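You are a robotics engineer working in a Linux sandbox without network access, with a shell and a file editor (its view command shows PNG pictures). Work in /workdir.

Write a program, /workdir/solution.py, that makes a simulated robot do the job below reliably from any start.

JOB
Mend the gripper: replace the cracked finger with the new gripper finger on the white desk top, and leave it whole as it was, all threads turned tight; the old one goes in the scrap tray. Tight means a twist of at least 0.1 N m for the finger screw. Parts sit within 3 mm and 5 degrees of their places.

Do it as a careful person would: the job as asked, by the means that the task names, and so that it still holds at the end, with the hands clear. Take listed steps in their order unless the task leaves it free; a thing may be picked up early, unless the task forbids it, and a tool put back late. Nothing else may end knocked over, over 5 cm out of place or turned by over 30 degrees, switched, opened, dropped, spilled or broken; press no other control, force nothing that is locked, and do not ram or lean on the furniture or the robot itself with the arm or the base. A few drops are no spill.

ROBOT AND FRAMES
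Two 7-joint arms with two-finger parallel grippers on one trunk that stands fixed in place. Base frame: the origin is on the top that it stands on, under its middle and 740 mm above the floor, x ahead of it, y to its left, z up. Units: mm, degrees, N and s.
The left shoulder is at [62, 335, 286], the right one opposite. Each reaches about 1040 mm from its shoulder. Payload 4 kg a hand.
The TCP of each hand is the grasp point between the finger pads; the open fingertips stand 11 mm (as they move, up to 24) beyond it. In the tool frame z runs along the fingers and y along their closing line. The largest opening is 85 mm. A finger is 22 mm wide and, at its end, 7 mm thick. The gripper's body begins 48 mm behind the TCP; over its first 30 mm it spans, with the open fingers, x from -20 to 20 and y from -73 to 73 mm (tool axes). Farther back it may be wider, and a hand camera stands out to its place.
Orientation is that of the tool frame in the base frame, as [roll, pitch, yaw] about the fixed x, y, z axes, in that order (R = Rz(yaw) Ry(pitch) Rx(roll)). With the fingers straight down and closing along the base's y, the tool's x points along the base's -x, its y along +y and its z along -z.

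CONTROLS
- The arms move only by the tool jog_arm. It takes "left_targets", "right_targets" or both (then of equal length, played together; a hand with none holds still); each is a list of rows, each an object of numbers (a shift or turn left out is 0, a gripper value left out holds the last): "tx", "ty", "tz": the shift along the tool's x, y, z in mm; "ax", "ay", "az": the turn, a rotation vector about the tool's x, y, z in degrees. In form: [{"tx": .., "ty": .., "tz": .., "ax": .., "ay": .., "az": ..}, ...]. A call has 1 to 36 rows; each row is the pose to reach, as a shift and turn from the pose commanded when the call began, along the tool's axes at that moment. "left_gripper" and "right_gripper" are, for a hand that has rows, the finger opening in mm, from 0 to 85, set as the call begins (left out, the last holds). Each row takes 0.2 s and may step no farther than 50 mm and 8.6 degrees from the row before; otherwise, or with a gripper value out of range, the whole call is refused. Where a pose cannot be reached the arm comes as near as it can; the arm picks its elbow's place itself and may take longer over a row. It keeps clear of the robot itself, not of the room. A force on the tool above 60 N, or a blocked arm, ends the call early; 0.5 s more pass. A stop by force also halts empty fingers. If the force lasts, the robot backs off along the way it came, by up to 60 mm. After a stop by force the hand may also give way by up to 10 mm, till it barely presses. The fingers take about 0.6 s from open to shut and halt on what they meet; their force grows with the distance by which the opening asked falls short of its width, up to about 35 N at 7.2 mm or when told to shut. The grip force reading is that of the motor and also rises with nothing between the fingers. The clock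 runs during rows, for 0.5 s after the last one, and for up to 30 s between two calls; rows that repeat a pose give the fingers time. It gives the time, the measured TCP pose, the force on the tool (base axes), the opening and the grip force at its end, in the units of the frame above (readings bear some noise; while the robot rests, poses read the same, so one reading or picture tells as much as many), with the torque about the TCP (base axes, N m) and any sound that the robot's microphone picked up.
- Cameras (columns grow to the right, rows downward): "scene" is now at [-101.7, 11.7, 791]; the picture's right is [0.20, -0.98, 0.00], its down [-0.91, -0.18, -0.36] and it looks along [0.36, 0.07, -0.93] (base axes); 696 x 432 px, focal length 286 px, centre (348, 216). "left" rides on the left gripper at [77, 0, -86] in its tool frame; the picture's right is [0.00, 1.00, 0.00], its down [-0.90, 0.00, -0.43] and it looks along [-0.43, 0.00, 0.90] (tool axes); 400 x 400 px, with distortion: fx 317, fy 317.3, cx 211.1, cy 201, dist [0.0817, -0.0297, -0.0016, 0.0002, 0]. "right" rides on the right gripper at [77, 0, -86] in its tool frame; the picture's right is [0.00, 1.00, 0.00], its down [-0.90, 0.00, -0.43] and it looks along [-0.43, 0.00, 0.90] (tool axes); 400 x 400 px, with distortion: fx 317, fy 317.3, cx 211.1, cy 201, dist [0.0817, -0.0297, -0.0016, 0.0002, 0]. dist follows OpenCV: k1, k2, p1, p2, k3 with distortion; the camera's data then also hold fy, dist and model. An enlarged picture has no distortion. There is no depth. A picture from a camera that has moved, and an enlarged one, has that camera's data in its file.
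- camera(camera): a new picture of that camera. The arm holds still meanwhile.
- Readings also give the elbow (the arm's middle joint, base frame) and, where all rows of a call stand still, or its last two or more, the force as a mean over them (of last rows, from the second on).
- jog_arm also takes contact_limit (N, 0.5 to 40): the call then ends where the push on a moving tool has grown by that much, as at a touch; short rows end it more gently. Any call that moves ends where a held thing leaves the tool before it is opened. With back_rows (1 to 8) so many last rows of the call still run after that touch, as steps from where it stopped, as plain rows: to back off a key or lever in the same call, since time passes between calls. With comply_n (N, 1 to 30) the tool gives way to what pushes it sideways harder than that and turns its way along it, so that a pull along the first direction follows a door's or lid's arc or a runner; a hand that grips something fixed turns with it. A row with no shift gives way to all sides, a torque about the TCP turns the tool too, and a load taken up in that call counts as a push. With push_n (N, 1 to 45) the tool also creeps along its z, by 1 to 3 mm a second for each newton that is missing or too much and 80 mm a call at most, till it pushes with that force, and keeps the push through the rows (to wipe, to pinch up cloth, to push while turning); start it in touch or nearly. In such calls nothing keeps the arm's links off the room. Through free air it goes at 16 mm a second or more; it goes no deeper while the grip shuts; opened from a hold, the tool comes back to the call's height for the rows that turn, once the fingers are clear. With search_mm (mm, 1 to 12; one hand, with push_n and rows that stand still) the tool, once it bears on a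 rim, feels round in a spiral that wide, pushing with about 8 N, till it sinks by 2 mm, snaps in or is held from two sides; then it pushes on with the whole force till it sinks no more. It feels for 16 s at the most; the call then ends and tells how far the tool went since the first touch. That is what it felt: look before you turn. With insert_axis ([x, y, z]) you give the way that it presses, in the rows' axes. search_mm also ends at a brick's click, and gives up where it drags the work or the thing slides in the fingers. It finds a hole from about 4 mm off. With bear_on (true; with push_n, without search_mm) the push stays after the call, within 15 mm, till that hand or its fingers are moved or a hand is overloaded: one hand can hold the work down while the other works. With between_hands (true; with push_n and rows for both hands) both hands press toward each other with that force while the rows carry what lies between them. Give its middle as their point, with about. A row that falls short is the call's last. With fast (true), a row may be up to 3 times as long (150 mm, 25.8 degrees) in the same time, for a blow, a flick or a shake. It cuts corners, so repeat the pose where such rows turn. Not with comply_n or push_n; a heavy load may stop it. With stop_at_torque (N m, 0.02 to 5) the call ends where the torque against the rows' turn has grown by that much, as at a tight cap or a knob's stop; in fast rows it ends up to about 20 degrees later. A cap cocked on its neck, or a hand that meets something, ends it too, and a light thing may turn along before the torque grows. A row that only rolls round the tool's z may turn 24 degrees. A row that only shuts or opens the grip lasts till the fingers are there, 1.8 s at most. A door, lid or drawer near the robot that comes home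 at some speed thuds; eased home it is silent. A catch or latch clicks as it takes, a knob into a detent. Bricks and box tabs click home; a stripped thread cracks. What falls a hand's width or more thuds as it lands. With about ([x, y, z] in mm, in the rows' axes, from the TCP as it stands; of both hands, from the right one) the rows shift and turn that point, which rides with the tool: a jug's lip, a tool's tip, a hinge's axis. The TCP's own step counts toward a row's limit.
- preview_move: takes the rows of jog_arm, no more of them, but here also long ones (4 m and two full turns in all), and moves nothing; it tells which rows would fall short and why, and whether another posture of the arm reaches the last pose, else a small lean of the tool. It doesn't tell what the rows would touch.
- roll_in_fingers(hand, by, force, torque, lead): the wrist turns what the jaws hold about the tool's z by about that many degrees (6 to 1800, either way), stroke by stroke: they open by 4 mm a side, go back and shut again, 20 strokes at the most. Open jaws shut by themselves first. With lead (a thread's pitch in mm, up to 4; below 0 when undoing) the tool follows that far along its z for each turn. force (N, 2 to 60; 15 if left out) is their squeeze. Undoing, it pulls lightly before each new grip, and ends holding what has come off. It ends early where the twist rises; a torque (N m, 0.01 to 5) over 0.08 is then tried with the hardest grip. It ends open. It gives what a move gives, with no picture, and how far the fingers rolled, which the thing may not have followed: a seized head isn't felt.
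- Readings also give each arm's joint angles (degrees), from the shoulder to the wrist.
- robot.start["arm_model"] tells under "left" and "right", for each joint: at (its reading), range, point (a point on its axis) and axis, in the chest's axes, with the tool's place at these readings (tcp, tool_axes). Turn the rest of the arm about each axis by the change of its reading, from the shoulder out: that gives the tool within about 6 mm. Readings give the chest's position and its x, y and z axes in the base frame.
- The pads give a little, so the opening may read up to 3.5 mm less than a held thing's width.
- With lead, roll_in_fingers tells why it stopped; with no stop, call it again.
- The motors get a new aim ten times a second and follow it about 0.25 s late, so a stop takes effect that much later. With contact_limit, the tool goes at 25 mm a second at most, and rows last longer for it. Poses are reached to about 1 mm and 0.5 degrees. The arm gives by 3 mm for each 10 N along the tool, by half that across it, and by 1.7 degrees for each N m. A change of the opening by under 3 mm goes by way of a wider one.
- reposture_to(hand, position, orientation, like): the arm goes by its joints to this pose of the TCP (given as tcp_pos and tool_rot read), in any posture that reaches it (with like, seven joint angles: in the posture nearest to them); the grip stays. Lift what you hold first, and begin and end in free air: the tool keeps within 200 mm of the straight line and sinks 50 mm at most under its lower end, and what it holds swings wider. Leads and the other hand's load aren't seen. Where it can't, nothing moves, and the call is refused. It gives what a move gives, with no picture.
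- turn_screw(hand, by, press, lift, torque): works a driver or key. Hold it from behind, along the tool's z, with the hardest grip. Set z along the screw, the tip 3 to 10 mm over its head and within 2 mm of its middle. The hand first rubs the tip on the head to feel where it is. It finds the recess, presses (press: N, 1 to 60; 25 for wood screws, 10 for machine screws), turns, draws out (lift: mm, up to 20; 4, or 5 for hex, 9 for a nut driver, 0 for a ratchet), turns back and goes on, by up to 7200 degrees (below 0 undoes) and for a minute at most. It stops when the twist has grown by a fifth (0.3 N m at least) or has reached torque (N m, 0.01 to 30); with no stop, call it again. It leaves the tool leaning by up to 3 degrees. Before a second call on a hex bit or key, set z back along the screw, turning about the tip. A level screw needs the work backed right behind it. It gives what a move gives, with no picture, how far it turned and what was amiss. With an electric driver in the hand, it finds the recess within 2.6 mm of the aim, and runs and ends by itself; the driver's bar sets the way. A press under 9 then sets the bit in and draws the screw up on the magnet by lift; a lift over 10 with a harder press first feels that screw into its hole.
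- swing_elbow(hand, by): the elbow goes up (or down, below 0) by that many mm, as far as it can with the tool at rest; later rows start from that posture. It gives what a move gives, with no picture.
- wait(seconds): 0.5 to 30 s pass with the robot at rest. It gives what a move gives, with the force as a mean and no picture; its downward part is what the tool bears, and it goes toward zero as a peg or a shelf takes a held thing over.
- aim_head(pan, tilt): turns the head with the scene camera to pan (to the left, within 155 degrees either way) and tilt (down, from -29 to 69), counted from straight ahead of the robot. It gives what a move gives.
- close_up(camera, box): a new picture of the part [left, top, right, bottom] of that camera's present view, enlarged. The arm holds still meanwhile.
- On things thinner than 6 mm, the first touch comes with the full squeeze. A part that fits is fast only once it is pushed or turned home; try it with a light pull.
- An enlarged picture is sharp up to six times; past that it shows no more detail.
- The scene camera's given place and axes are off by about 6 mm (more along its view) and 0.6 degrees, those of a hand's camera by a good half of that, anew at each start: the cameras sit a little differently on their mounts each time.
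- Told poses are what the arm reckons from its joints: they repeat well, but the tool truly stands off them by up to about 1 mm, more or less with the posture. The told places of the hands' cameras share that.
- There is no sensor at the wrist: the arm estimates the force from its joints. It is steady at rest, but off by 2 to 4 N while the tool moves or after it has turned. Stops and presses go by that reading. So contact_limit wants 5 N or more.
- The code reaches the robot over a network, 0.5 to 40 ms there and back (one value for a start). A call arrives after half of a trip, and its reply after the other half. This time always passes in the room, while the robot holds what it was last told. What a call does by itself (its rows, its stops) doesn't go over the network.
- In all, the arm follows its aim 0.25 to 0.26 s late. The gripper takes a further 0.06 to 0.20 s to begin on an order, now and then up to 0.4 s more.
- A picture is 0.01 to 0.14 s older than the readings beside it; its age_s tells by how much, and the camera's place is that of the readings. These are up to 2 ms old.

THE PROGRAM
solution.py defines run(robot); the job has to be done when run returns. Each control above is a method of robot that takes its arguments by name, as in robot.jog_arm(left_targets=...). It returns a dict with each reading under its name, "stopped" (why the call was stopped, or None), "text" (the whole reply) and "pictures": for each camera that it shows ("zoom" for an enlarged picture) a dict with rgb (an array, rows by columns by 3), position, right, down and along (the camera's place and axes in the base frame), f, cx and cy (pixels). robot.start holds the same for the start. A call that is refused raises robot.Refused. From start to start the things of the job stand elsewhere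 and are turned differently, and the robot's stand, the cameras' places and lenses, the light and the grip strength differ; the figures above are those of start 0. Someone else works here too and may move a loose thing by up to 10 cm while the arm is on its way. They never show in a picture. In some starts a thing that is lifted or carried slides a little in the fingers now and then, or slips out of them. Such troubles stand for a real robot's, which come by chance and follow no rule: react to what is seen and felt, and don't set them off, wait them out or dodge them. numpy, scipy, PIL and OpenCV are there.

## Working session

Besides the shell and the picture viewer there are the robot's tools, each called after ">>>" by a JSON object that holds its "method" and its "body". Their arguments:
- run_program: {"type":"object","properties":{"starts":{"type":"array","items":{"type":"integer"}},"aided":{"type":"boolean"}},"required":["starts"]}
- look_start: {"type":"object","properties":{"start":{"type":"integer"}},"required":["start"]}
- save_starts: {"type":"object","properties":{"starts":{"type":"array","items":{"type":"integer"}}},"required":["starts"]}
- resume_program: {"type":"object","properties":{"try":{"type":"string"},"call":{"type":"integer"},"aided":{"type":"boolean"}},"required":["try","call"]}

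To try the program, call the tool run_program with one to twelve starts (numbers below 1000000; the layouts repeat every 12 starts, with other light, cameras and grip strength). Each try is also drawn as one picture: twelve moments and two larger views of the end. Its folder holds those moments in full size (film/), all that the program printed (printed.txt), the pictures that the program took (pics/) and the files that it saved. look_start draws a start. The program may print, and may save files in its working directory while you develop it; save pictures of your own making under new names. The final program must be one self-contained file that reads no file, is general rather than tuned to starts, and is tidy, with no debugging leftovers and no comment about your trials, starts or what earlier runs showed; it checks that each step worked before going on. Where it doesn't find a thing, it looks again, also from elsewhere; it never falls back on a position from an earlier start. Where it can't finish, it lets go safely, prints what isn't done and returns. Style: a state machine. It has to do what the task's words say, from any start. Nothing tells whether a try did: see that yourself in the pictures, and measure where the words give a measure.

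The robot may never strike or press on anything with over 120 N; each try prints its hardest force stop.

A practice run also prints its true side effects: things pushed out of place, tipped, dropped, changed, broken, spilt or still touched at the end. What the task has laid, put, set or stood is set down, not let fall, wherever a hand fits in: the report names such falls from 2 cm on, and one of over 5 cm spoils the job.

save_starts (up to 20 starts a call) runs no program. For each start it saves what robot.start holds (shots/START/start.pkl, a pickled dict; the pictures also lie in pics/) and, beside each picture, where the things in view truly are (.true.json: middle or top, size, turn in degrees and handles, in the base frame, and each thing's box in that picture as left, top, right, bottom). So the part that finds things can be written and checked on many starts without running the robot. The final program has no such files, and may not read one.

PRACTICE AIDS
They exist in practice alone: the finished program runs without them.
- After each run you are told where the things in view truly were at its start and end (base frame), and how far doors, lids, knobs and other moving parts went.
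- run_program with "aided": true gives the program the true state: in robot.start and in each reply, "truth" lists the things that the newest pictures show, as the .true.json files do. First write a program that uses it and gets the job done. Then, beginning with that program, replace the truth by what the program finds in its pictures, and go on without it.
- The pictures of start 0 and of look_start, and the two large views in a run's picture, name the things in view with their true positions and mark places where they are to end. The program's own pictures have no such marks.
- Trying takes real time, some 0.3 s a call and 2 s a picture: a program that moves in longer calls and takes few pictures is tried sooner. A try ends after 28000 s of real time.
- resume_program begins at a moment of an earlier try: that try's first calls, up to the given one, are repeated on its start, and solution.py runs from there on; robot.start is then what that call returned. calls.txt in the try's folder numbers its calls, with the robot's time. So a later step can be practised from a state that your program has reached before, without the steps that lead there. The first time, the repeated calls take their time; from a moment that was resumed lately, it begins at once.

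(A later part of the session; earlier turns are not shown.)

```bash
cd /workdir; cat src/d_bench.py
```

```text
# ---------------------------------------------------------------- the bench: where things are

SURE = 0.85                 # the least score at which a thing counts as found
DESK_CORNERS = [(x, y, 0) for x in (-90, 700) for y in (-520, 520)]
FINGER_BOXES = [((0, 0, 4), (32, 12, 4)), ((-23, 0, 39), (9, 12, 31))]
BOXES = {"seat": [((-49, 0, -69), (98, 60, 5)), ((-49, 0, -41), (88, 27, 30)), ((-49, 0, -2), (86, 17, 10)),
                  ((-24, 0, 36), (9, 13, 34)), ((-74, 0, 36), (9, 13, 34))],
         "tray": [((68, 0, 14), (2, 55, 14)), ((-68, 0, 14), (2, 55, 14)), ((0, 53, 14), (70, 2, 14)), ((0, -53, 14), (70, 2, 14))],
         "screwdriver": [((102, 0, 0), (102, 16, 16))], "new finger": FINGER_BOXES, "old finger": FINGER_BOXES}
Option = namedtuple("Option", "cost hand poses joints detail")


def cheapest(options, purpose):
    best = min(options, key=lambda option: option.cost, default=None)
    if best is None or not np.isfinite(best.cost):
        raise Trouble(f"no arm can reach to {purpose}")
    return best


def option(hand, poses, penalty=0.0, detail=None, **circumstances):
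    cost, joints = hand.plan(poses, **circumstances)
    return Option(cost + penalty, hand, poses, joints, detail)


def ground_under(finger):
    """The height of what a finger with this pose rests on."""
    return round(apply(finger, np.vstack(FINGER))[:, 2].min())


class Bench:
    """The two hands, the cameras and what is known of the things on the desk."""

    def __init__(self, robot):
        self.link, self.room = Link(robot), Room()
        self.hands = left, right = [Hand(name, self.link, self.room) for name in ("left", "right")]
        left.other, right.other = right, left
        self.head = Eye("scene", self.link)
        self.eyes = {hand: Eye(hand.name, self.link, hand.pose) for hand in self.hands}
        self.places = {}            # thing -> its pose when last seen
        self.misses = []            # points where a closer look did not bear out what was seen
        self.bare = []              # points where the desk is free
        self.seats = {}             # calibrated hand -> the cracked finger's seat as that hand reckons it

    def note(self, thing, pose):
        self.places[thing] = pose
        if thing == "seat" or pose[2, 3] < POCKET_FLOOR - 1:
            self.room.things[thing] = [(pose @ frame(middle), half) for middle, half in BOXES[thing]]
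        if thing == "seat":
            self.room.middle = apply(pose, BOXES["seat"][0][0])

    def lifted(self, thing):
        """Keeps only the ground that the thing stood on."""
        self.room.things[thing] = [(level((*pose[:2, 3], 0), heading(pose[:3, 0])), (*half[:2], 0))
                                   for pose, half in self.room.things.get(thing, [])]

    def support(self, thing):
        """What a finger rested on when it was last seen."""
        return {TRAY_FLOOR: "tray", POCKET_FLOOR: "seat"}.get(ground_under(self.places[thing]), "desk")

    def view(self, hand, point, half):
        return self.eyes[hand].close(hand.pose, point, half)

    def candidates(self, thing, view):
        """(score, pose) of what looks like the thing, best first."""
        if thing == "seat":
            found = find_mounts(view)
        elif thing == "tray":
            found = find_trays(view)
        elif thing == "screwdriver":
            found = find_drivers(view)
        else:
            found = find_loose_fingers(view, "tan" if thing == "old finger" else "orange", self.places["seat"])
        found = [(score - 0.04 * sum(norm(pose[:3, 3] - miss) < 30 for miss in self.misses), pose) for score, pose in found]
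        return sorted(found, key=lambda candidate: -candidate[0])

    def spot(self, thing, view):
        """Notes the thing's pose if the view shows it clearly."""
        found = self.candidates(thing, view)
        if found and found[0][0] > SURE:
            self.note(thing, found[0][1])
            return True
        return False

    def overlook(self, point):
        """Brings a hand's camera high over the point; returns its view, or None where no arm gets there."""
        options = [option(hand, [pose], hand.busy + distance(hand.pose, pose) / 300 + aside / 200)
                   for hand in self.hands for azimuth in range(0, 360, 45) for aside in (0, 120, 240)
                   for pose in [level((*point[:2], 480 if hand.held else 360), azimuth) @ downward((aside, 0, 0), 0)]]
        try:
            best = cheapest(options, "look")
            best.hand.go(best.poses[0], best.joints)
        except Slip:
            raise
        except Trouble:
            return None
        return self.eyes[best.hand].wide()

    def panorama(self):
        view = self.head.panorama(DESK_CORNERS)
        self.bare = find_bare(view)
        return view

    def free_spots(self, point):
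        """Some free points of the desk, near the work and near this point."""
        normals, offsets = self.room.free_ground()
        spots = []
        for spot in sorted(self.bare, key=lambda spot: norm(spot - point) + 3 * max((normals @ spot[:2] - offsets).max(), 0)):
            if len(spots) < 8 and gap_to_boxes(spot, self.room.boxes()) > 42 and all(norm(spot - other) > 45 for other in spots):
                spots.append(spot)
        return spots

    def put_aside(self, hand):
        """Lowers whatever the hand holds onto a free spot, as flat as it can, and lets it go."""
        options = []
        for spot, azimuth, lean in itertools.product(self.free_spots(hand.pose[:3, 3]), range(0, 360, 60), (0, 30, 60)):
            pose = turn(z=azimuth) @ turn(y=lean) @ turn(x=180)
            load = moved_balls(pose, hand.load)
            at = frame(spot - (*load[:, :2].mean(0), (load[:, 2] - load[:, 3]).min())) @ pose
            options.append(option(hand, [raised(at, 80), at], moved_balls(at, hand.load)[:, 2].mean() / 10))
        best = cheapest(options, "a free spot")
        hand.go(best.poses[0], best.joints)
        hand.feel(raised(best.poses[1], -15))
        hand.release(hand.opening + 16)
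        hand.back_off()

    def search(self, thing, panorama=None):
        """Looks for the thing with the head's camera, then with the hands' from ever farther afield."""
        if panorama is None:
            for hand in self.hands:
                hand.park(hand.other.body())
            panorama = self.panorama()
        if self.spot(thing, panorama):
            return
        if any(self.spot(thing, self.eyes[hand].wide()) for hand in self.hands):
            return
        middle = self.places.get(thing, self.places.get("seat", shift(250)))[:2, 3]
        grid = sorted(itertools.product((100, 320, 540), (-440, -220, 0, 220, 440)), key=lambda at: norm(at - middle))
        doubtful = [pose[:2, 3] for score, pose in self.candidates(thing, panorama)[:2] if score > 0.5]
        for point in sorted(doubtful + [middle], key=lambda at: norm(at - middle)) + grid:
            view = self.overlook(point)
            if view and self.spot(thing, view):
                return
        raise Trouble(f"the {thing} is nowhere to be seen")

    def approach(self, thing, options_for, opening=None, carrying=False):
        """Brings a hand over the thing, looking again until it lies where the plan has it.

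        options_for gives the ways to deal with the thing at a pose; each begins with a pose to look from."""
        for _ in range(6):
            planned = self.places[thing]
            best = cheapest(options_for(planned), f"the {thing}")
            if best.hand.held and not carrying:
                return best
            best.hand.go(best.poses[0], best.joints)
            if opening is not None:
                best.hand.release(opening)
            if not self.spot(thing, self.eyes[best.hand].wide()):
                self.misses.append(planned[:3, 3])
                self.search(thing)
            elif distance(planned, self.places[thing]) < 30 or thing == "tray" and norm((planned - self.places[thing])[:3, 3]) < 25:
                return best
        raise Trouble(f"the {thing} does not stay where it was seen")

    def calibrate(self, hand):
        """Finds the errors of the hand's camera by looking at the cracked finger's screws from all round."""
        seat = self.places["seat"]
        heads = HOLES + (0, 0, HEAD_RIM)
        stops = []
        for azimuth, heights in ((-100, (100, 130)), (-50, (176, 140)), (0, (100, 130)), (50, (176, 140)), (100, (100, 130))):
            options = [option(hand, [seat @ downward((9, 0, height), azimuth + aside)], rank + abs(aside) / 15, opening=85)
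                       for rank, height in enumerate(heights) for aside in (0, -15, 15)]
            best = min(options, key=lambda each: each.cost)
            if best.cost < 5:
                stops.append(best)
        if len(stops) < 4:
            return
        if norm(stops[0].joints - hand.joints) > norm(stops[-1].joints - hand.joints):
            stops.reverse()
        hand.go(raised(stops[0].poses[0], 40), np.vstack([hand.plan([raised(stops[0].poses[0], 40)] + stops[0].poses)[1]]
                                                         + [stop.joints for stop in stops]))
        found = find_fingers(self.view(hand, apply(seat, (0, 0, 20)), 75), "tan", POCKET_FLOOR, FINGER_RESTS[:1])
        score, seen = max(found, key=lambda each: each[0], default=(0, None))
        if score < 0.8 or distance(seen, seat) > 40:
            self.search("seat")
            raise Trouble("the cracked finger is not where it seemed to be")
        over = seen @ inverse(seat)
        sightings = []
        for stop in stops:
            hand.travel(over @ stop.poses[0], stop.joints[0])
            view = self.view(hand, apply(seen, heads.mean(0)), 30)
            places, clearness = find_circles(view, seen, heads, HEAD_WIDTH, 14)
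            if clearness.min() > 0.3:
                sightings.append((view, view.pixels(places)))
        if len(sightings) < 3:
            raise Trouble("the cracked finger's screws cannot be made out")
        seen = adjust(sightings, seen)[1]
        sightings = [(view, view.pixels(find_circles(view, seen, heads, HEAD_WIDTH, 2)[0])) for view, _ in sightings]
        correction, seen, misfit = adjust(sightings, seen)
        if misfit > 0.7:
            raise Trouble(f"the views of the {hand.name} camera do not agree")
        self.eyes[hand].correction, self.seats[hand] = correction, seen
        for thing in ("seat", "old finger"):
            self.note(thing, seen)
```

```bash
cd /workdir; cat src/e_driver.py
```

```text
# ---------------------------------------------------------------- the screwdriver
# Its frame lies at its rear end, x toward the tip. One hand picks it up by the neck and passes it
# to the other, which holds it from behind.

DRIVER_BALLS = np.vstack([balls_along((14, 0, 0), (96, 0, 0), 5, 17), balls_along((120, 0, 0), (200, 0, 0), 5, 5)])
NECK_OPEN, REAR_OPEN = 46.0, 56.0   # openings with which the hands come to it
TIP_AT_PALM = (0.0, 0.0, 156.0)     # the tip in the tool frame when the rear end touches the palm
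BLACK_END = 0.8                     # seen from the hand, the tip seems to end so much too early
STROKE = 49.0                       # half of a stroke: a quarter turn and the bit's play
PRESS = 2.6                         # the bit is aimed so far below where it rests
SEATED, LOOSE = 0.8, 5.3            # the tip's height over the foot in a seated and in a loose screw
NUDGES = np.array([(0, 0)] + [turn(z=angle)[:2, 0] * reach for reach in (1.6, 3) for angle in range(0, 360, 60)])
TWIST = 0.35                        # N m at which tightening stops


def neck_grasps():
    """(penalty, tool pose in the screwdriver's frame) for a hand that comes from above."""
    for azimuth, pitch, roll in itertools.product((0, 180), (0, -12, 12, -24, 24, -34, 34), (0, -14, 14, -28, 28)):
        grasp = shift(x=NECK) @ turn(x=roll) @ turn(y=pitch - DRIVER_DIP) @ downward((0, 0, 15 + abs(roll) / 7), azimuth)
        yield (pitch / 20) ** 2 + (roll / 12) ** 2 + azimuth / 180, grasp


class Screwdriver:
    """Fetching, using and putting back the screwdriver."""

    def __init__(self, bench):
        self.bench = bench
        self.home = None            # where it was picked up and has to lie in the end
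        self.astray = False         # whether it has left its home
        self.neck_grasp = None      # how it is held by the neck, if it is
        self.tip = np.array(TIP_AT_PALM)
        self.sight = None           # the camera's line to the black tip, in the tool frame
        self.azimuth = None         # the middle of the strokes
        self.place = None           # where the axis of the screw being turned meets the foot
        self.entry = np.zeros(2)    # how far from there the recess takes the tip as a stroke begins
        self.heights = [SEATED, SEATED]     # of the tip over the foot, in each screw

    @property
    def hand(self):
        return next((hand for hand in self.bench.hands if hand.held == "screwdriver"), None)

    @property
    def bit(self):
        """The frame at the tip, z along the shaft, in the tool frame."""
        return frame(self.tip) @ turn(*np.degrees(np.cross((0, 0, 1), unit(self.tip))))

    @property
    def rear_grasp(self):
        return shift(x=DRIVER_LENGTH) @ turn(y=90) @ inverse(self.bit)

    def upright(self, point, azimuth):
        """The tool pose that holds the screwdriver plumb with its tip at the point."""
        return downward(point, azimuth) @ inverse(self.bit)

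    # from the desk to the working hand and back

    def work_options(self, hand):
        seat = self.bench.seats[hand]
        outward = heading(seat[:3, 0])
        load = moved_balls(inverse(self.rear_grasp), DRIVER_BALLS)
        for aside in range(-140, 141, 20):
            azimuth = outward + aside
            poses = [self.upright(apply(seat, (9, 0, 90)), outward + np.clip(aside, -100, 100))]
            poses += [self.upright(apply(seat, hole + (0, 0, rise)), azimuth + swing)
                      for hole, rise in zip(HOLES, (30, 0)) for swing in (-STROKE, STROKE)]
            yield option(hand, poses, abs(aside) / 200, azimuth, opening=34, load=load, near=["seat"])

    def desk_options(self, hand, pose):
        for penalty, grasp in neck_grasps():
            at = pose @ grasp
            poses = [at @ shift(z=-150), at @ shift(z=-60), at, raised(at, 90)]
            yield option(hand, poses, penalty, grasp, opening=NECK_OPEN, load=NOTHING, near=["screwdriver"])

    def meeting(self, picker, grasp):
        """Where the two hands can both hold it, as low and as near to the middle of the work as may be."""
        worker, room = picker.other, self.bench.room
        normals, offsets = room.free_ground()
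        spots = [((np.maximum((normals @ (x, y) - offsets).max() + 40, 0) / 45) ** 2 + abs(y) / 150 + z / 70, (x, y, z))
                 for x in range(200, 500, 50) for y in (-80, 0, 80) for z in (260, 320, 380, 440)]
        toward = heading(picker.arm.shoulder - worker.arm.shoulder)
        load, best = moved_balls(inverse(grasp), DRIVER_BALLS), (np.inf,)
        for remoteness, spot in sorted(spots):
            if remoteness + 1.5 > best[0]:
                break
            for aside, dip, roll in itertools.product((-30, 0, 30), (25, 40, 55), (-25, 0, 25)):
                pose = level(spot, toward + aside) @ turn(y=dip) @ turn(x=roll) @ shift(x=-60)
                neck = option(picker, [pose @ grasp @ shift(z=-70), pose @ grasp], remoteness, opening=NECK_OPEN, load=load)
                for quarter in range(4 if neck.cost < best[0] else 0):
                    at = pose @ turn(x=90 * quarter) @ self.rear_grasp
                    rear = option(worker, [at @ shift(z=-90), at], opening=REAR_OPEN, load=NOTHING)
                    if neck.cost + rear.cost < best[0]:
                        others = picker.body(neck.joints, NECK_OPEN, NOTHING)
                        if worker.clearance(rear.joints, worker.tool_balls(REAR_OPEN, NOTHING), others).min() > 3:
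                            best = (neck.cost + rear.cost, neck, rear)
        if not np.isfinite(best[0]):
            raise Trouble("the hands cannot meet to pass the screwdriver")
        return best[1:]

    def way_home(self, hand, grasp):
        at = self.home @ grasp
        return option(hand, [raised(at, 90), at, at @ shift(z=-150)], opening=NECK_OPEN, load=NOTHING, near=["screwdriver"])

    def pick_up(self, sequel):
        """Lifts it by the neck; sequel gives the cost of what follows, for a hand and a grasp."""
        bench = self.bench
        best = bench.approach("screwdriver", lambda pose: (
            each._replace(cost=each.cost + sequel(hand, each.detail)) for hand in bench.hands
            for each in self.desk_options(hand, pose) if np.isfinite(each.cost)), NECK_OPEN)
        hand, grasp, seen = best.hand, best.detail, bench.places["screwdriver"]
        hand.move(seen @ grasp @ shift(z=-75))
        if bench.spot("screwdriver", bench.eyes[hand].wide()) and distance(seen, bench.places["screwdriver"]) > 15:
            raise Trouble("the screwdriver has been moved")
        at = bench.places["screwdriver"] @ grasp
        hand.move(at @ shift(z=-35))
        if hand.press(at) > 8:
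            raise Trouble("something is in the way of the screwdriver's neck")
        self.take_neck(hand, grasp)
        if not self.astray:
            self.home = bench.places["screwdriver"]
        self.astray = True
        bench.note("screwdriver", self.home)
        bench.lifted("screwdriver")
        hand.move(raised(hand.aim, 90), step=20)

    def take_neck(self, hand, grasp):
        hand.take("screwdriver", (20, 34), moved_balls(inverse(grasp), DRIVER_BALLS))
        self.neck_grasp = grasp

    def pass_on(self):
        """From the hand at its neck to the other one, which takes it from behind."""
        picker, worker = self.hand, self.hand.other
        self.tip = np.array(TIP_AT_PALM)
        neck, rear = self.meeting(picker, self.neck_grasp)
        picker.go(neck.poses[1], neck.joints[1:])
        worker.release(REAR_OPEN)
        worker.travel(rear.poses[0], rear.joints[0])
        worker.move(rear.poses[1] @ shift(z=-60))
        if worker.press(rear.poses[1] @ shift(z=-10), 9) > 4:
            worker.move(rear.poses[0])
            raise Trouble("the screwdriver's handle does not enter the jaws")
        worker.touch(rear.poses[1] @ shift(z=12), 6, 1.5)
        worker.take("screwdriver", (26, 38), moved_balls(inverse(self.rear_grasp), DRIVER_BALLS))
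        self.neck_grasp = None
        picker.release(NECK_OPEN)
        picker.move(neck.poses[0])

    def pass_back(self):
        worker, picker = self.hand, self.hand.other
        grasp = cheapest(self.desk_options(picker, self.home), "the screwdriver's place").detail
        neck, rear = self.meeting(picker, grasp)
        worker.go(rear.poses[1], rear.joints[1:])
        picker.release(NECK_OPEN)
        picker.travel(neck.poses[0], neck.joints[0])
        picker.move(neck.poses[1] @ shift(z=-40))
        if picker.press(neck.poses[1], 9) > 5:
            picker.move(neck.poses[0])
            raise Trouble("the screwdriver's neck does not enter the jaws")
        self.take_neck(picker, grasp)
        worker.release(REAR_OPEN)
        worker.move(rear.poses[0])

    def lay_down(self):
        hand = self.hand
        best = cheapest([self.way_home(hand, self.neck_grasp)], "the screwdriver's place")
        at = best.poses[1]
        hand.go(best.poses[0], best.joints)
        hand.move(raised(at, 15), step=25)
        hand.press(raised(at, -3), 9)
        hand.release(NECK_OPEN)
        self.astray, self.neck_grasp = False, None
        self.bench.note("screwdriver", self.home)
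        hand.move(at @ shift(z=-150))
        if self.bench.spot("screwdriver", self.bench.eyes[hand].wide()):
            offset, spin = difference(self.home @ shift(x=DRIVER_LENGTH / 2),
                                      self.bench.places["screwdriver"] @ shift(x=DRIVER_LENGTH / 2))
            self.astray = norm(offset) > 30 or norm(spin) > 18

    # at the screws

    def set_length(self, length):
        origin, ray = self.sight
        black = origin + ray * (length - BLACK_END - origin[2]) / ray[2]
        self.tip = black + BLACK_END * unit(black)

    def sight_tip(self, hover):
        """Looks at the tip over bare desk until two views agree."""
        hand, views, last = self.hand, [], None
        offsets = sorted(itertools.product(range(-180, 181, 45), repeat=2), key=norm)
        for spot in (shift(*offset) @ hover.poses[0] for offset in offsets):
            tip, camera = apply(spot, [self.tip, self.bench.eyes[hand].mount[:3, 3]])
            behind = np.linspace(tip, tip + (tip - camera) * tip[2] / (camera - tip)[2], 20)
            if gap_to_boxes(behind, self.bench.room.boxes()).min() < 12 or hand.plan([hand.aim, spot])[0] > hover.cost + 4:
                continue
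            hand.move(spot)
            views.append(self.bench.view(hand, apply(hand.pose, self.tip), 28))
            pixel = find_bit(views, views[-1].pixel_size(tip))
            if pixel is not None and last is not None and norm(pixel - last) < 2:
                return apply(inverse(hand.pose), views[-1].pose[:3, 3]), views[-1].ray(pixel) @ hand.pose[:3, :3]
            if len(views) == 6:
                break
            last = pixel
        raise Trouble("the screwdriver's tip cannot be made out")

    def measure(self):
        """Finds the tip in the hand, by sight and by a touch on the finger's foot."""
        hand = self.hand
        best = cheapest(self.work_options(hand), "the screws")
        self.azimuth, self.entry = best.detail, np.zeros(2)
        hand.go(best.poses[0], best.joints)
        self.sight = self.sight_tip(best)
        self.set_length(self.tip[2])
        foot = apply(self.bench.seats[hand], (9, 7, FOOT))
        hand.move(self.upright(foot + (0, 0, 82), self.azimuth))
        hand.move(self.upright(foot + (0, 0, 14), self.azimuth))
        touched = hand.feel(self.upright(foot - (0, 0, 12), self.azimuth))
        length = self.tip[2] + apply(hand.pose, self.tip)[2] - foot[2]
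        self.draw_out()
        if not touched or abs(length - TIP_AT_PALM[2]) > 14:
            raise Trouble("the screwdriver's tip did not meet the foot")
        self.set_length(length)

    def aim_at(self, index):
        """Finds a screw's place by looking at it with the tip right above it."""
        hand = self.hand
        seat = self.bench.seats[hand]
        outward = heading(seat[:3, 0])
        rim = np.array([0, 0, HEAD_RIM + self.heights[index] - SEATED])
        head = HOLES[index] + rim
        hand.move(raised(hand.aim, max(seat[2, 3] + 40 - apply(hand.aim, self.tip)[2], 0)))
        hand.move(self.upright(apply(seat, head + (0, 0, 32)), outward + np.clip(wrap(self.azimuth - outward), -100, 100)))
        places, clearness = find_circles(self.bench.view(hand, apply(seat, head), 20), seat, [head], HEAD_WIDTH, 3)
        if clearness[0] < 0.25:
            raise Trouble("a screw's head is not where it should be")
        self.place = places[0] - rim

    def over_screw(self, rise, swing):
        return self.upright(self.place + (0, 0, rise), self.azimuth + swing)

    def tip_offset(self, pose):
        return apply(pose, self.tip) - self.place

    def straighten_arm(self):
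        """Brings the elbow back where the strokes have let it wander toward something."""
        hand, pose = self.hand, raised(self.hand.aim, 30)
        postures = hand.plan([pose], near=["seat"])[1]
        now, planned = (hand.elbow_room(joints) for joints in (hand.joints, postures[0]))
        if now < min(60, planned - 15):
            hand.move(pose)
            hand.reposture(pose, postures[0])

    def set_in(self, height, swing):
        """Lifts the bit, turns it back to this angle and sets it into the recess, feeling round if it misses."""
        hand = self.hand
        now = wrap(heading(hand.aim[:3, 0]) - self.azimuth)
        poses = hand.line(self.over_screw(height + 5, now), 12)
        poses += [shift(*self.entry) @ self.over_screw(height + 5.5, angle)
                  for angle in np.linspace(now, swing, int(abs(now - swing) / 8.3) + 2)]
        for nudge in NUDGES:
            stopped = hand.play(poses)
            aside = shift(*self.entry + nudge - 0.8 * (self.tip_offset(hand.pose) - self.tip_offset(hand.aim))[:2])
            if stopped or hand.play([aside @ self.over_screw(height + rise, swing) for rise in (1, -PRESS)]):
                raise Trouble("the screwdriver met something on its way into the screw")
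            reached = self.tip_offset(hand.pose)
            if reached[2] < height - 1.5:
                break
            if reached[2] < height + 2.1:
                self.entry += 0.7 * (reached[:2] - self.entry)
                return
            poses = [raised(hand.aim, PRESS + 5.5), poses[-1]]
        raise Trouble("the screwdriver does not find the recess")

    def stroke(self, index, way, **options):
        """A quarter turn of a screw (way 1 undoes, -1 tightens); tells whether the turn was stopped."""
        hand, height = self.hand, self.heights[index]
        self.straighten_arm()
        self.set_in(height, -way * STROKE)
        turning = [self.over_screw(height - PRESS, way * angle) for angle in np.linspace(-STROKE, STROKE, 13)[1:]]
        stopped = hand.play(turning, **options)
        reached = self.tip_offset(hand.pose)[2]
        if abs(reached - height) > 1.8:
            raise Trouble("the screwdriver has left the recess")
        self.heights[index] = np.clip(reached, SEATED - 0.6, LOOSE + 0.6)
        return stopped is not None

    def draw_out(self):
        self.hand.move(raised(self.hand.pose, 30))

    def undo(self, index):
        """Turns a screw out until it rises no more."""
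        self.aim_at(index)
        history = []
        while len(history) < 6 or np.mean(history[-3:]) - np.mean(history[-6:-3]) > 0.25 or history[-1] < LOOSE - 1:
            if len(history) > 10 and history[-1] - history[-10] < 0.5:
                raise Trouble("the screw does not come up")
            self.stroke(index, 1)
            history.append(self.heights[index])
        self.draw_out()

    def run_in(self, index, until):
        """Turns a screw in until the tip is down to that height, or until it is tight; tells whether it is."""
        self.aim_at(index)
        history, stops = [], 0
        while stops < 2 and self.heights[index] > until:
            if len(history) > 10 and history[-10] - history[-1] < 0.5:
                raise Trouble("the screw does not go in")
            stops += self.stroke(index, -1, stop_at_torque=TWIST) and self.heights[index] < SEATED + 0.8
            history.append(self.heights[index])
        self.draw_out()
        return stops == 2
```

```bash
cd /workdir; cat src/f_job.py
```

```text
# ---------------------------------------------------------------- the job

FINGER_BALLS = np.vstack([balls_along((-22, 0, 4), (22, 0, 4), 3, 14), [[-22, 0, 28, 15]]])
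FINGER_OPEN, SCREW_OPEN = 38.0, 22.0        # openings with which a hand comes to these
SCREW_BALLS = np.array([[0, 0, 32, 6.0]])
STANDING = SHANK - FOOT     # a loose screw's head stands so high over the foot
TIPPED = resting(FINGER, turn(x=42) @ FINGER_RESTS[-1])     # from here a finger sinks on its side
TRIES = 8                   # a state is given up when it has come round so often


def finger_grasps():
    """(penalty, tool pose in a finger's frame) that takes its upright by the sides."""
    return [((lean / 28) ** 2 + azimuth / 360, shift(-25, 0, 60) @ turn(y=lean) @ downward((0, 0, 15), azimuth))
            for azimuth in (0, 180) for lean in (0, 15, -15, 30, -30, 45, 60)]


def lying_grasps():
    """The same for a fallen finger: by its corner from within and without, and by the faces of its upright."""
    for azimuth in (0, 180):
        yield 1, shift(-19, 0, 11) @ turn(y=45) @ downward((0, 0, FINGERTIP), azimuth)
        for lean in (-160, -132, -104):
            yield 1, shift(-24, 0, 8) @ turn(y=lean) @ downward((0, 0, 14), azimuth)
        yield 2, shift(18, 0, 4) @ turn(y=90) @ downward((0, 0, 14), azimuth)
        for roll in (-90, -55, -35, 35, 55, 90):
            yield 2, shift(-24.5, 0, 44) @ turn(x=roll) @ downward((0, 0, FINGERTIP - 2), azimuth + 90)


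def fits(pose, grasp):
    """Whether the grasp comes from above and keeps the fingertips off the ground."""
    at = pose @ grasp
    return at[2, 2] < -0.45 and apply(at, [(-11, 0, FINGERTIP), (11, 0, FINGERTIP)])[:, 2].min() > 0.5


def least(options):
    return min((each.cost for each in options), default=np.inf)


def pinches(index):
    """(penalty, tool pose in a finger's frame) that takes a loose screw by its head, clear of the upright."""
    return [(lean / 5 + azimuth / 180, frame(HOLES[index] + (aside, 0, rise)) @ turn(y=lean) @ downward((0, 0, FINGERTIP), azimuth))
            for azimuth in (0, 180) for lean, aside, rise in ((0, 3, 2), (12, 1, 4.1))]


def from_above(hand, at, opening, near, penalty=0.0, detail=None):
    """The way of a hand straight down to a pose."""
    return option(hand, [raised(at, 80), at], penalty, detail, opening=opening, load=NOTHING, near=near)


class Job:
    """The state machine. Each state does one step, checks it and returns the name of the next state."""

    def __init__(self, robot):
        self.bench = Bench(robot)
        self.driver = Screwdriver(self.bench)
        self.state = "decide"
        self.visits = Counter()
        self.grasp = None           # how the finger or screw in hand is held
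        self.stopover = None        # where it is to be put down on its way, if anywhere
        self.lost = set()           # things that have slipped and are yet to be found
        self.done = set()           # the states whose work is done
        self.undone, self.moved, self.tight = set(), set(), set()       # screws

    def run(self):
        while self.state != "done":
            self.visits[self.state] += 1
            try:
                self.state = getattr(self, self.state)()
            except Trouble as trouble:
                print(f"{self.state}: {trouble}")
                if isinstance(trouble, Slip):
                    self.mislay(trouble.thing)
                self.state = "decide" if self.state == "recover" else "recover"
        left = [work for _, done, work in self.steps() if not done]
        left += ["put the screwdriver back"] if self.driver.astray else []
        print(f"Not done: {'; '.join(left)}." if left else "The gripper is mended.")

    def holder(self, thing):
        return next((hand for hand in self.bench.hands if hand.held == thing), None)

    def rests_on(self, finger, support):
        known = finger in self.bench.places and finger not in self.lost and not self.holder(finger)
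        return known and self.bench.support(finger) == support

    def steps(self):
        """(state, whether its work is done, that work) in their order."""
        scrapped = self.rests_on("old finger", "tray") and (len(self.moved) == 2 or self.bench.places["old finger"][2, 2] > 0.99)
        return [("rise", "rise" in self.done, "raise the hands"),
                ("survey", "survey" in self.done, "find the things"),
                ("calibrate", "calibrate" in self.done, "measure the gripper"),
                ("undo_screws", len(self.undone) == 2, "undo the screws"),
                ("take_old_finger", scrapped, "put the cracked finger in the scrap tray"),
                ("take_new_finger", self.rests_on("new finger", "seat"), "fit the new finger"),
                ("align_new_finger", "align_new_finger" in self.done, "align the new finger"),
                ("take_screw", len(self.moved) == 2, "put both screws in the new finger"),
                ("tighten_screws", len(self.tight) == 2, "tighten both screws"),
                ("inspect", "inspect" in self.done, "check the work")]

    def next_step(self):
        for thing, state in (("old finger", "scrap_old_finger"), ("new finger", "fit_new_finger"), ("screw", "set_screw")):
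            if self.holder(thing):
                return state if self.stopover is None else "stop_over"
        if self.lost:
            return "find_lost"
        state = next((state for state, done, _ in self.steps() if not done), "leave")
        needs_driver = state in ("undo_screws", "tighten_screws")
        if self.driver.neck_grasp is not None:
            return "pass_driver" if needs_driver else "lay_driver"
        if needs_driver:
            return state if self.driver.hand else "pick_driver"
        if self.driver.astray and (state in ("inspect", "leave") or self.visits[state] >= TRIES / 2):
            return "pass_driver_back" if self.driver.hand else "retrieve_driver"
        return state

    def decide(self):
        """Chooses the next step by what the hands hold and by what is done."""
        state = "give_up" if self.visits["give_up"] else self.next_step()
        state = state if self.visits[state] < TRIES else "give_up"
        return state if self.visits[state] < TRIES else "done"

    def finished(self):
        self.done.add(self.state)
        return "decide"

    # when something has gone wrong

    def mislay(self, thing):
        if thing == "screwdriver":
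            self.driver.neck_grasp = None
        else:
            self.stopover = None
        if thing != "screw":
            self.lost.add(thing)

    def recover(self):
        for hand in sorted(self.bench.hands, key=lambda hand: hand.busy):
            hand.back_off()
        return "decide"

    def find_lost(self):
        thing = min(self.lost)
        self.bench.search(thing)
        self.lost.remove(thing)
        return "decide"

    def give_up(self):
        """Puts down what the hands hold, the screwdriver in its place if that can be done."""
        tries = self.visits["give_up"]
        for hand in self.bench.hands:
            if hand.held == "screwdriver" and tries < TRIES / 2:
                return "pass_driver_back" if self.driver.neck_grasp is None else "lay_driver"
            if hand.held:
                thing = hand.held
                self.bench.put_aside(hand)
                self.mislay(thing)
        return self.leave()

    # getting to know the bench

    def rise(self):
        hands = self.bench.hands
        for hand in hands:
            hand.move(raised(hand.aim, max(0, hand.home[2, 3] - hand.aim[2, 3])))
        for hand in sorted(hands, key=lambda hand: -abs(hand.pose[1, 3])):
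            hand.travel(hand.home, hand.plan([hand.home])[1][0])
        return self.finished()

    def survey(self):
        bench = self.bench
        bench.link.call("aim_head", pan=0, tilt=69)
        panorama = bench.panorama()
        for eye in bench.eyes.values():
            eye.wide()
        for thing in ("seat", "tray", "new finger", "screwdriver"):
            if thing not in bench.places:
                bench.search(thing, panorama)
        return self.finished()

    def calibrate(self):
        bench = self.bench
        for hand in sorted(bench.hands, key=lambda hand: norm(bench.places["screwdriver"][:3, 3] - hand.arm.shoulder)):
            if hand not in bench.seats and (not bench.seats or self.visits["calibrate"] < TRIES / 2):
                bench.calibrate(hand)
        if not bench.seats:
            raise Trouble("no hand reaches the cracked finger")
        return self.finished()

    # the screwdriver

    def pick_driver(self):
        bench, driver = self.bench, self.driver
        efforts = {hand.other: least(driver.work_options(hand)) for hand in bench.seats}
        if len(self.undone) < 2:
            chores = [list(self.new_finger_ways(bench.places["new finger"])),
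                      [way for _, place in self.tray_places(bench.places["tray"])
                       for way in self.transfers(place, pinches(1), SCREW_OPEN, ["old finger"])]]
            for hand in efforts:
                efforts[hand] += BUSY * any(least(way for way in ways if way.hand is hand) > least(ways) + BUSY for ways in chores)
        for hand in efforts if driver.astray else ():
            efforts[hand] += least(driver.desk_options(hand, driver.home))
        driver.pick_up(lambda hand, _: efforts.get(hand, np.inf))
        return "decide"

    def retrieve_driver(self):
        """Picks up a fallen screwdriver that is needed no more."""
        driver = self.driver
        regrasped = {hand: 2 * BUSY + least(driver.desk_options(hand, driver.home)) for hand in self.bench.hands}
        driver.pick_up(lambda hand, grasp: min(driver.way_home(hand, grasp).cost, regrasped[hand]))
        return "decide"

    def pass_driver(self):
        self.driver.pass_on()
        return "decide"

    def pass_driver_back(self):
        self.driver.pass_back()
        return "lay_driver"

    def lay_driver(self):
        if not np.isfinite(self.driver.way_home(self.driver.hand, self.driver.neck_grasp).cost):
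            self.driver.pass_on()
            self.driver.pass_back()
        self.driver.lay_down()
        return "decide"

    def undo_screws(self):
        self.driver.measure()
        for index in sorted({0, 1} - self.undone):
            self.driver.undo(index)
            self.undone.add(index)
        return "decide"

    def tighten_screws(self):
        self.driver.measure()
        for index, until in ((1, LOOSE - 2), (0, -np.inf), (1, -np.inf)):
            if index not in self.tight and self.driver.heights[index] > until and self.driver.run_in(index, until):
                self.tight.add(index)
        return "decide"

    # the fingers

    def at_seat(self, hand, grasp, opening):
        return from_above(hand, self.bench.seats[hand] @ grasp, opening, ["seat"])

    def picks(self, pose, grasps, opening, near):
        """The ways to take up a thing that has this pose."""
        for hand, (penalty, grasp) in itertools.product(self.bench.hands, grasps):
            at = pose @ grasp
            if fits(pose, grasp):
                pick = option(hand, [at @ shift(z=-130), at, raised(at, 80)], penalty + hand.busy, grasp,
                              opening=opening, load=NOTHING, near=near)
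                if np.isfinite(pick.cost):
                    yield pick

    def transfers(self, pose, grasps, opening, near):
        """Those of the ways to take it up that also serve to put it on the seat."""
        for pick in self.picks(pose, grasps, opening, near):
            if pick.hand in self.bench.seats:
                there = self.at_seat(pick.hand, pick.detail, opening)
                way = np.nan_to_num(np.abs(there.joints[0] - pick.joints[-1]).max()) / 70
                yield pick._replace(cost=pick.cost + there.cost + way)

    def tray_places(self, tray):
        """(cost of fetching its screws, pose) of the ways for the old finger to stand in the tray."""
        places = [level((*tray[:2, 3], TRAY_FLOOR), yaw) for yaw in range(0, 360, 30)]
        return [(least(self.transfers(place, pinches(1), SCREW_OPEN, ["old finger"])), place) for place in places]

    def stopovers(self, thing, pose, onward):
        """The ways to put a finger elsewhere on the desk, so that onward has a way from there, or soon will."""
        grasps = [*finger_grasps(), *lying_grasps()]
        righting = [(penalty, grasp) for penalty, grasp in grasps if fits(np.eye(4), grasp)]
        picks = list(self.picks(pose, grasps, FINGER_OPEN, [thing]))
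        lying = max(FINGER_RESTS, key=lambda rest: rest[2, :3] @ pose[2, :3])
        prospects = [(FINGER_RESTS[0], lambda place: least(onward(place))), (TIPPED, lambda place: 40),
                     (lying, lambda place: 20 + least(self.picks(place, righting, FINGER_OPEN, [thing])))]
        for spot, yaw, (rest, prospect) in itertools.product(self.bench.free_spots(pose[:3, 3]), range(0, 360, 45), prospects):
            place = level(spot, yaw) @ rest
            ways = [pick._replace(cost=pick.cost + from_above(pick.hand, place @ pick.detail, FINGER_OPEN, [thing]).cost)
                    for pick in picks if fits(place, pick.detail)]
            if np.isfinite(least(ways)):
                best = cheapest(ways, "the desk")
                yield best._replace(cost=best.cost + prospect(place) + distance(pose, place) / 150, detail=(best.detail, place))

    def take_finger(self, thing, hand, pose, grasp):
        hand.move(pose @ grasp @ shift(z=-28))
        hand.move(pose @ grasp, step=14)
        hand.take(thing, (19, 27) if abs(grasp[1, 1]) > 0.5 else (6, 16), moved_balls(inverse(grasp), FINGER_BALLS))
        self.grasp = grasp

    def set_down(self, hand, at):
        """Lowers the held finger until it bears, and lets it go; returns how far above its aim it stood."""
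        hand.move(raised(at, 14), step=25)
        short = hand.press(raised(at, -2), 10) - 2
        hand.move(raised(hand.pose, -0.5))
        hand.release(FINGER_OPEN)
        hand.move(at @ shift(z=-60))
        return short

    def old_finger_ways(self, pose):
        bench = self.bench
        places, mounted = self.tray_places(bench.places["tray"]), ground_under(pose) == POCKET_FLOOR
        for pick in self.picks(pose, finger_grasps(), FINGER_OPEN, ["seat" if mounted else "old finger"]):
            if pick.hand in bench.seats or not mounted:
                there = least(from_above(pick.hand, place @ pick.detail, FINGER_OPEN, ["old finger"], cost) for cost, place in places)
                yield pick._replace(cost=pick.cost + there)

    def take_old_finger(self):
        return self.take_loose_finger("old finger", self.old_finger_ways)

    def scrap_old_finger(self):
        bench, hand = self.bench, self.holder("old finger")

        def options(tray):
            for (cost, place), aside in itertools.product(self.tray_places(tray), (-125, 125)):
                at = place @ self.grasp
                poses = [at @ shift(35, aside, -230), raised(at, 140), raised(at, 60), at]
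                yield option(hand, poses, cost + distance(hand.pose, poses[0]) / 200, place, load=NOTHING, near=["old finger"])

        best = bench.approach("tray", options, carrying=True)
        place = level((*bench.places["tray"][:2, 3], TRAY_FLOOR), heading(best.detail[:3, 0]))
        hand.move(raised(place @ self.grasp, 140))
        print("short", self.set_down(hand, place @ self.grasp))
        bench.note("old finger", place)
        return "decide"

    def sight_foot(self, hand, pose, rise, width, leeway):
        """Looks at a finger's two holes or screws from above; returns their places and how clear they are."""
        middles = HOLES + (0, 0, rise)
        options = [option(hand, [above], distance(hand.pose, above) / 100 + lean / 12)
                   for azimuth in (-100, -50, 0, 50, 100) for lean in (0, 12)
                   for above in [pose @ turn(y=lean) @ downward((9, 0, 112), azimuth)]]
        best = cheapest(options, "look at the finger")
        hand.go(best.poses[0], best.joints)
        view = self.bench.view(hand, apply(pose, middles.mean(0)), 24 + leeway)
        return find_circles(view, pose, middles, width, leeway)

    def take_loose_finger(self, thing, onward):
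        """Lifts a finger: for its goal if onward has a way there, else for a stopover."""
        bench = self.bench

        def options(pose):
            direct = [each._replace(detail=(each.detail, None)) for each in onward(pose) if pose[2, 2] > 0.99]
            return direct if np.isfinite(least(direct)) else self.stopovers(thing, pose, onward)

        best = bench.approach(thing, options, FINGER_OPEN)
        if best.hand.held:
            return "pass_driver_back"
        hand, (grasp, self.stopover), seen = best.hand, best.detail, bench.places[thing]
        hand.move(seen @ grasp @ shift(z=-70))
        if not bench.spot(thing, bench.view(hand, apply(seen, (0, 0, 30)), 60)) or distance(seen, bench.places[thing]) > 12:
            raise Trouble(f"the {thing} has been moved")
        self.take_finger(thing, hand, bench.places[thing], grasp)
        bench.lifted(thing)
        at = hand.aim
        if bench.support(thing) == "seat" and hand.press(raised(at, 14), 12) > 4:
            hand.move(at, step=3)
            hand.release(FINGER_OPEN)
            self.undone.clear()
            raise Trouble("a screw still holds the cracked finger")
        hand.move(raised(at, 80), step=20)
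        return "decide"

    def stop_over(self):
        hand = self.holder("new finger") or self.holder("old finger")
        thing, at = hand.held, self.stopover @ self.grasp
        there = cheapest([from_above(hand, at, FINGER_OPEN, [thing])], "the desk")
        hand.go(there.poses[0], there.joints)
        self.set_down(hand, at)
        self.bench.note(thing, self.stopover)
        self.stopover = None
        return "decide"

    def new_finger_ways(self, pose):
        return self.transfers(pose, finger_grasps(), FINGER_OPEN, ["new finger"])

    def take_new_finger(self):
        return self.take_loose_finger("new finger", self.new_finger_ways)

    def fit_new_finger(self):
        hand = self.holder("new finger")
        there = cheapest([self.at_seat(hand, self.grasp, FINGER_OPEN)], "the seat")
        hand.go(there.poses[0], there.joints)
        print("short", self.set_down(hand, there.poses[1]))
        self.bench.note("new finger", self.bench.seats[hand])
        return "decide"

    def align_new_finger(self):
        best = cheapest([from_above(hand, seat @ grasp, FINGER_OPEN, ["seat"], penalty + hand.busy, grasp)
                         for hand, seat in self.bench.seats.items() for penalty, grasp in finger_grasps()], "the new finger")
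        hand, grasp = best.hand, best.detail
        if hand.held:
            return "pass_driver_back"
        seat = self.bench.seats[hand]
        for tolerance in (0.6, 0.6, 0.7, 0.7, 0.8, 0.8):
            holes, clearness = self.sight_foot(hand, seat, 0, HOLE_WIDTH, 5)
            print("holes", apply(inverse(seat), holes) - HOLES, clearness)
            if clearness.min() < 0.2:
                self.lost.add("new finger")
                raise Trouble("the new finger's holes are not to be seen")
            if norm(holes - apply(seat, HOLES)).max() < tolerance:
                return self.finished()
            finger = level(holes.mean(0), heading(holes[0] - holes[1])) @ frame(-HOLES.mean(0))
            hand.travel(raised(finger @ grasp, 40), best.joints[0])
            hand.release(FINGER_OPEN)
            self.take_finger("new finger", hand, finger, grasp)
            held = inverse(finger) @ hand.pose
            hand.move(raised(seat @ held, 2))
            hand.press(raised(seat @ held, -1.5), 10)
            hand.release(FINGER_OPEN)
            hand.move(raised(hand.aim, 40))
        raise Trouble("the new finger does not come to lie over the threads")

    # the screws

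    def take_screw(self):
        bench = self.bench
        index = min({0, 1} - self.moved)
        best = bench.approach("old finger", lambda pose: self.transfers(pose, pinches(index), SCREW_OPEN, ["old finger"]),
                              SCREW_OPEN)
        if best.hand.held:
            return "pass_driver_back"
        hand, grasp, finger = best.hand, best.detail, bench.places["old finger"]
        heads, clearness = self.sight_foot(hand, finger, STANDING + HEAD_RIM, HEAD_WIDTH, 4)
        print("heads", apply(inverse(finger), heads) - HOLES, clearness)
        if clearness[index] < 0.25:
            raise Trouble("a screw is missing from the old finger")
        offset = heads[index] - apply(finger, HOLES[index] + (0, 0, STANDING + HEAD_RIM))
        at = frame(offset) @ finger @ grasp
        hand.travel(raised(at, 80), best.joints[2])
        hand.move(raised(at, 16))
        hand.move(at, step=6)
        hand.take("screw", (6, 13), SCREW_BALLS)
        self.grasp = grasp @ shift(x=difference(at, hand.pose)[0][0])
        hand.move(raised(hand.aim, 16), step=8)
        hand.move(raised(at, 80), step=25)
        return "set_screw"

    def set_screw(self):
        hand, index = self.holder("screw"), min({0, 1} - self.moved)
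        there = cheapest([self.at_seat(hand, self.grasp, SCREW_OPEN)], "the seat")
        hand.go(there.poses[0], there.joints)
        at = there.poses[1]
        hand.move(raised(at, 14), step=25)
        for across, along in ((0, 0), (0, 0.9), (0, -0.9), (0.8, 0), (-0.8, 0), (0, 1.8), (0, -1.8), (0, 2.7), (0, -2.7)):
            aim = at @ shift(along, across)
            hand.move(raised(aim, FOOT + 2.5))
            short = hand.press(raised(aim, FOOT - 3), 9)
            print("try", along, across, short)
            if short < 1.4:
                break
        else:
            raise Trouble("the screw does not find its hole")
        print("in", hand.press(raised(aim, -2), 9) - 2)
        hand.move(hand.pose)
        hand.release(SCREW_OPEN)
        hand.move(raised(aim, 90))
        self.moved.add(index)
        self.driver.heights[index] = LOOSE
        return "decide"

    # the end

    def inspect(self):
        self.bench.search("old finger")
        return self.finished()

    def leave(self):
        for hand in self.bench.hands:
            hand.park(hand.other.body())
        return "done"


def run(robot):
    Job(robot).run()
```

```bash
cd /workdir; ls dev; cat dev/mkdev.sh dev/env.py dev/sub.py dev/p1.py; ls runs | tail -30; ls runs/045_start48
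```

```text
data.py
dbg.py
e1.py
e10.py
e11.py
e12.py
e13.py
e14.py
e15.py
e16.py
e17.py
e18.py
e19.py
e2.py
e20.py
e21.py
e3.py
e4.py
e5.py
e6.py
e7.py
e8.py
e9.py
env.py
g1.py
g2.py
g3.py
k1.py
k2.py
lib.py
mk.sh
mkdev.sh
p1.py
p2.py
p3.py
rec.py
res.py
snap.py
spy.py
sub.py
t1.py
v1.py
v2.py
v3.py
v4.py
v4.sh
v5.py
v6.py
#!/bin/bash
# usage: mkdev.sh [snapshot.pkl|-] [extra files]
cd /workdir; S=$1; shift
echo "" > /tmp/res.py
if [ -n "$S" ] && [ "$S" != "-" ]; then python3 -c "
import base64,zlib;print('RESUME=%r'%base64.b64encode(zlib.compress(open('$S','rb').read())).decode())" > /tmp/res.py; fi
dev/mk.sh dev/dbg.py dev/rec.py dev/snap.py dev/spy.py /tmp/res.py "$@"
import sys; sys.path.insert(0,'/workdir/dev')
import glob as _g
for _f in sorted(_g.glob('/workdir/src/*.py')): exec(compile(open(_f).read(),_f,'exec'))
from data import *
np.set_printoptions(precision=2,suppress=True,linewidth=190)
def tool(p,h=None):
    h=h or p['camera']; r=p['readings']; return frame(r[h+'_tcp_pos'],Rotation.from_euler('xyz',r[h+'_tool_rot'],degrees=True).as_matrix())
def white_of(P,cam):
    W=[]
    for p in P:
        if p['camera']==cam and p['f']<400:
            rgb=p['rgb'].reshape(-1,3).astype(np.float32)+4; b=rgb[rgb[:,1]>=np.percentile(rgb[:,1],70)]; W.append(np.median(b/b[:,1:2],axis=0))
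    return np.median(W,axis=0) if W else np.float32([1.05,1,0.9])
def views(run,corr=None):
    P=load(run); W={c:white_of(P,c) for c in('scene','left','right')}
    for p in P: p['white']=W[p['camera']]
    return P
def V(p,c=np.eye(4)): return View(p,c,p['white'])
def snapshot(path):
    import io
    class R:
        start=pickle.load(open('/workdir/shots/1/start.pkl','rb'))
    class U(pickle.Unpickler):
        def persistent_load(s,k): return R if k=='robot' else globals()[k]
    return U(open(_g.glob('/workdir/runs/'+path)[0],'rb')).load()
def sub(path,a,b):
    path='/workdir/src/'+path if '/' not in path else path
    s=open(path).read(); assert s.count(a)==1,(path,a,s.count(a)); open(path,'w').write(s.replace(a,b))
exec(open('/workdir/dev/env.py').read())
import time
class Fake:
    start=pickle.load(open('/workdir/shots/1/start.pkl','rb'))
def bench_for(k):
    J=Job(Fake); b=J.bench; C,N,Dr,H,T=LAYOUTS[k]
    b.note('seat',level((*C[:2],74),C[2])); b.note('new finger',level((*N[:2],0),N[2])); b.note('tray',level((*T[:2],0),T[2]))
    b.note('screwdriver',level((*Dr[:2],13),Dr[2])@shift(-12)@turn(y=3)@shift(-90))
    for h in b.hands:
        b.seats[h]=b.places['seat']; b.link.readings[h.name+'_joint angles']=h.plan([h.home])[1][0]
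    return J,b
if __name__=='__main__':
  for k in range(12):
    J,b=bench_for(k); d=J.driver; t=time.time()
    W={h.name:min(d.work_options(h),key=lambda o:o.cost) for h in b.hands}; P={h.name:min(d.desk_options(h,b.places['screwdriver']),key=lambda o:o.cost) for h in b.hands}
    A=min(b.hands,key=lambda h:P[h.name].cost+W[h.other.name].cost)
    print(k,'work',{n:(round(o.cost,1),round(o.detail)) for n,o in W.items()},'pick',{n:round(o.cost,1) for n,o in P.items()},A.name,difference(downward((0,0,0),0),P[A.name].detail)[1].round(),round(time.time()-t,1),end=' ')
    try:
        t=time.time(); n,r=d.meeting(A,P[A.name].detail); print('meet',round(n.cost,1),round(r.cost,1),n.poses[1][:3,3].round(),r.poses[1][:3,2],round(time.time()-t,1))
    except Trouble as e: print(e)
036_start34
036_start35
037_start37
037_start39
037_start43
037_start47
038_start37
038_start39
038_start43
038_start47
039_start37
039_start39
039_start43
039_start47
040_start47
041_start47
042_start47
043_start49
043_start51
043_start52
043_start56
044_start52
045_start48
045_start49
045_start50
045_start53
045_start54
045_start55
045_start57
045_start58
calls.txt
film
film.png
log.txt
pics
printed.txt
rec.pkl
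snap_0000_rise.pkl
snap_0004_survey.pkl
snap_0012_calibrate.pkl
snap_0037_pick_driver.pkl
snap_0047_pass_driver.pkl
snap_0056_undo_screws.pkl
snap_0211_take_old_finger.pkl
snap_0223_scrap_old_finger.pkl
snap_0304_recover.pkl
snap_0304_scrap_old_finger.pkl
snap_0356_recover.pkl
snap_0356_scrap_old_finger.pkl
snap_0408_recover.pkl
snap_0408_scrap_old_finger.pkl
snap_0460_recover.pkl
snap_0460_scrap_old_finger.pkl
snap_0512_recover.pkl
snap_0512_scrap_old_finger.pkl
snap_0564_recover.pkl
snap_0564_scrap_old_finger.pkl
snap_0616_recover.pkl
snap_0616_scrap_old_finger.pkl
snap_0668_give_up.pkl
snap_0668_recover.pkl
snap_0674_pass_driver_back.pkl
snap_0685_lay_driver.pkl
snap_0692_give_up.pkl
solution.py
```

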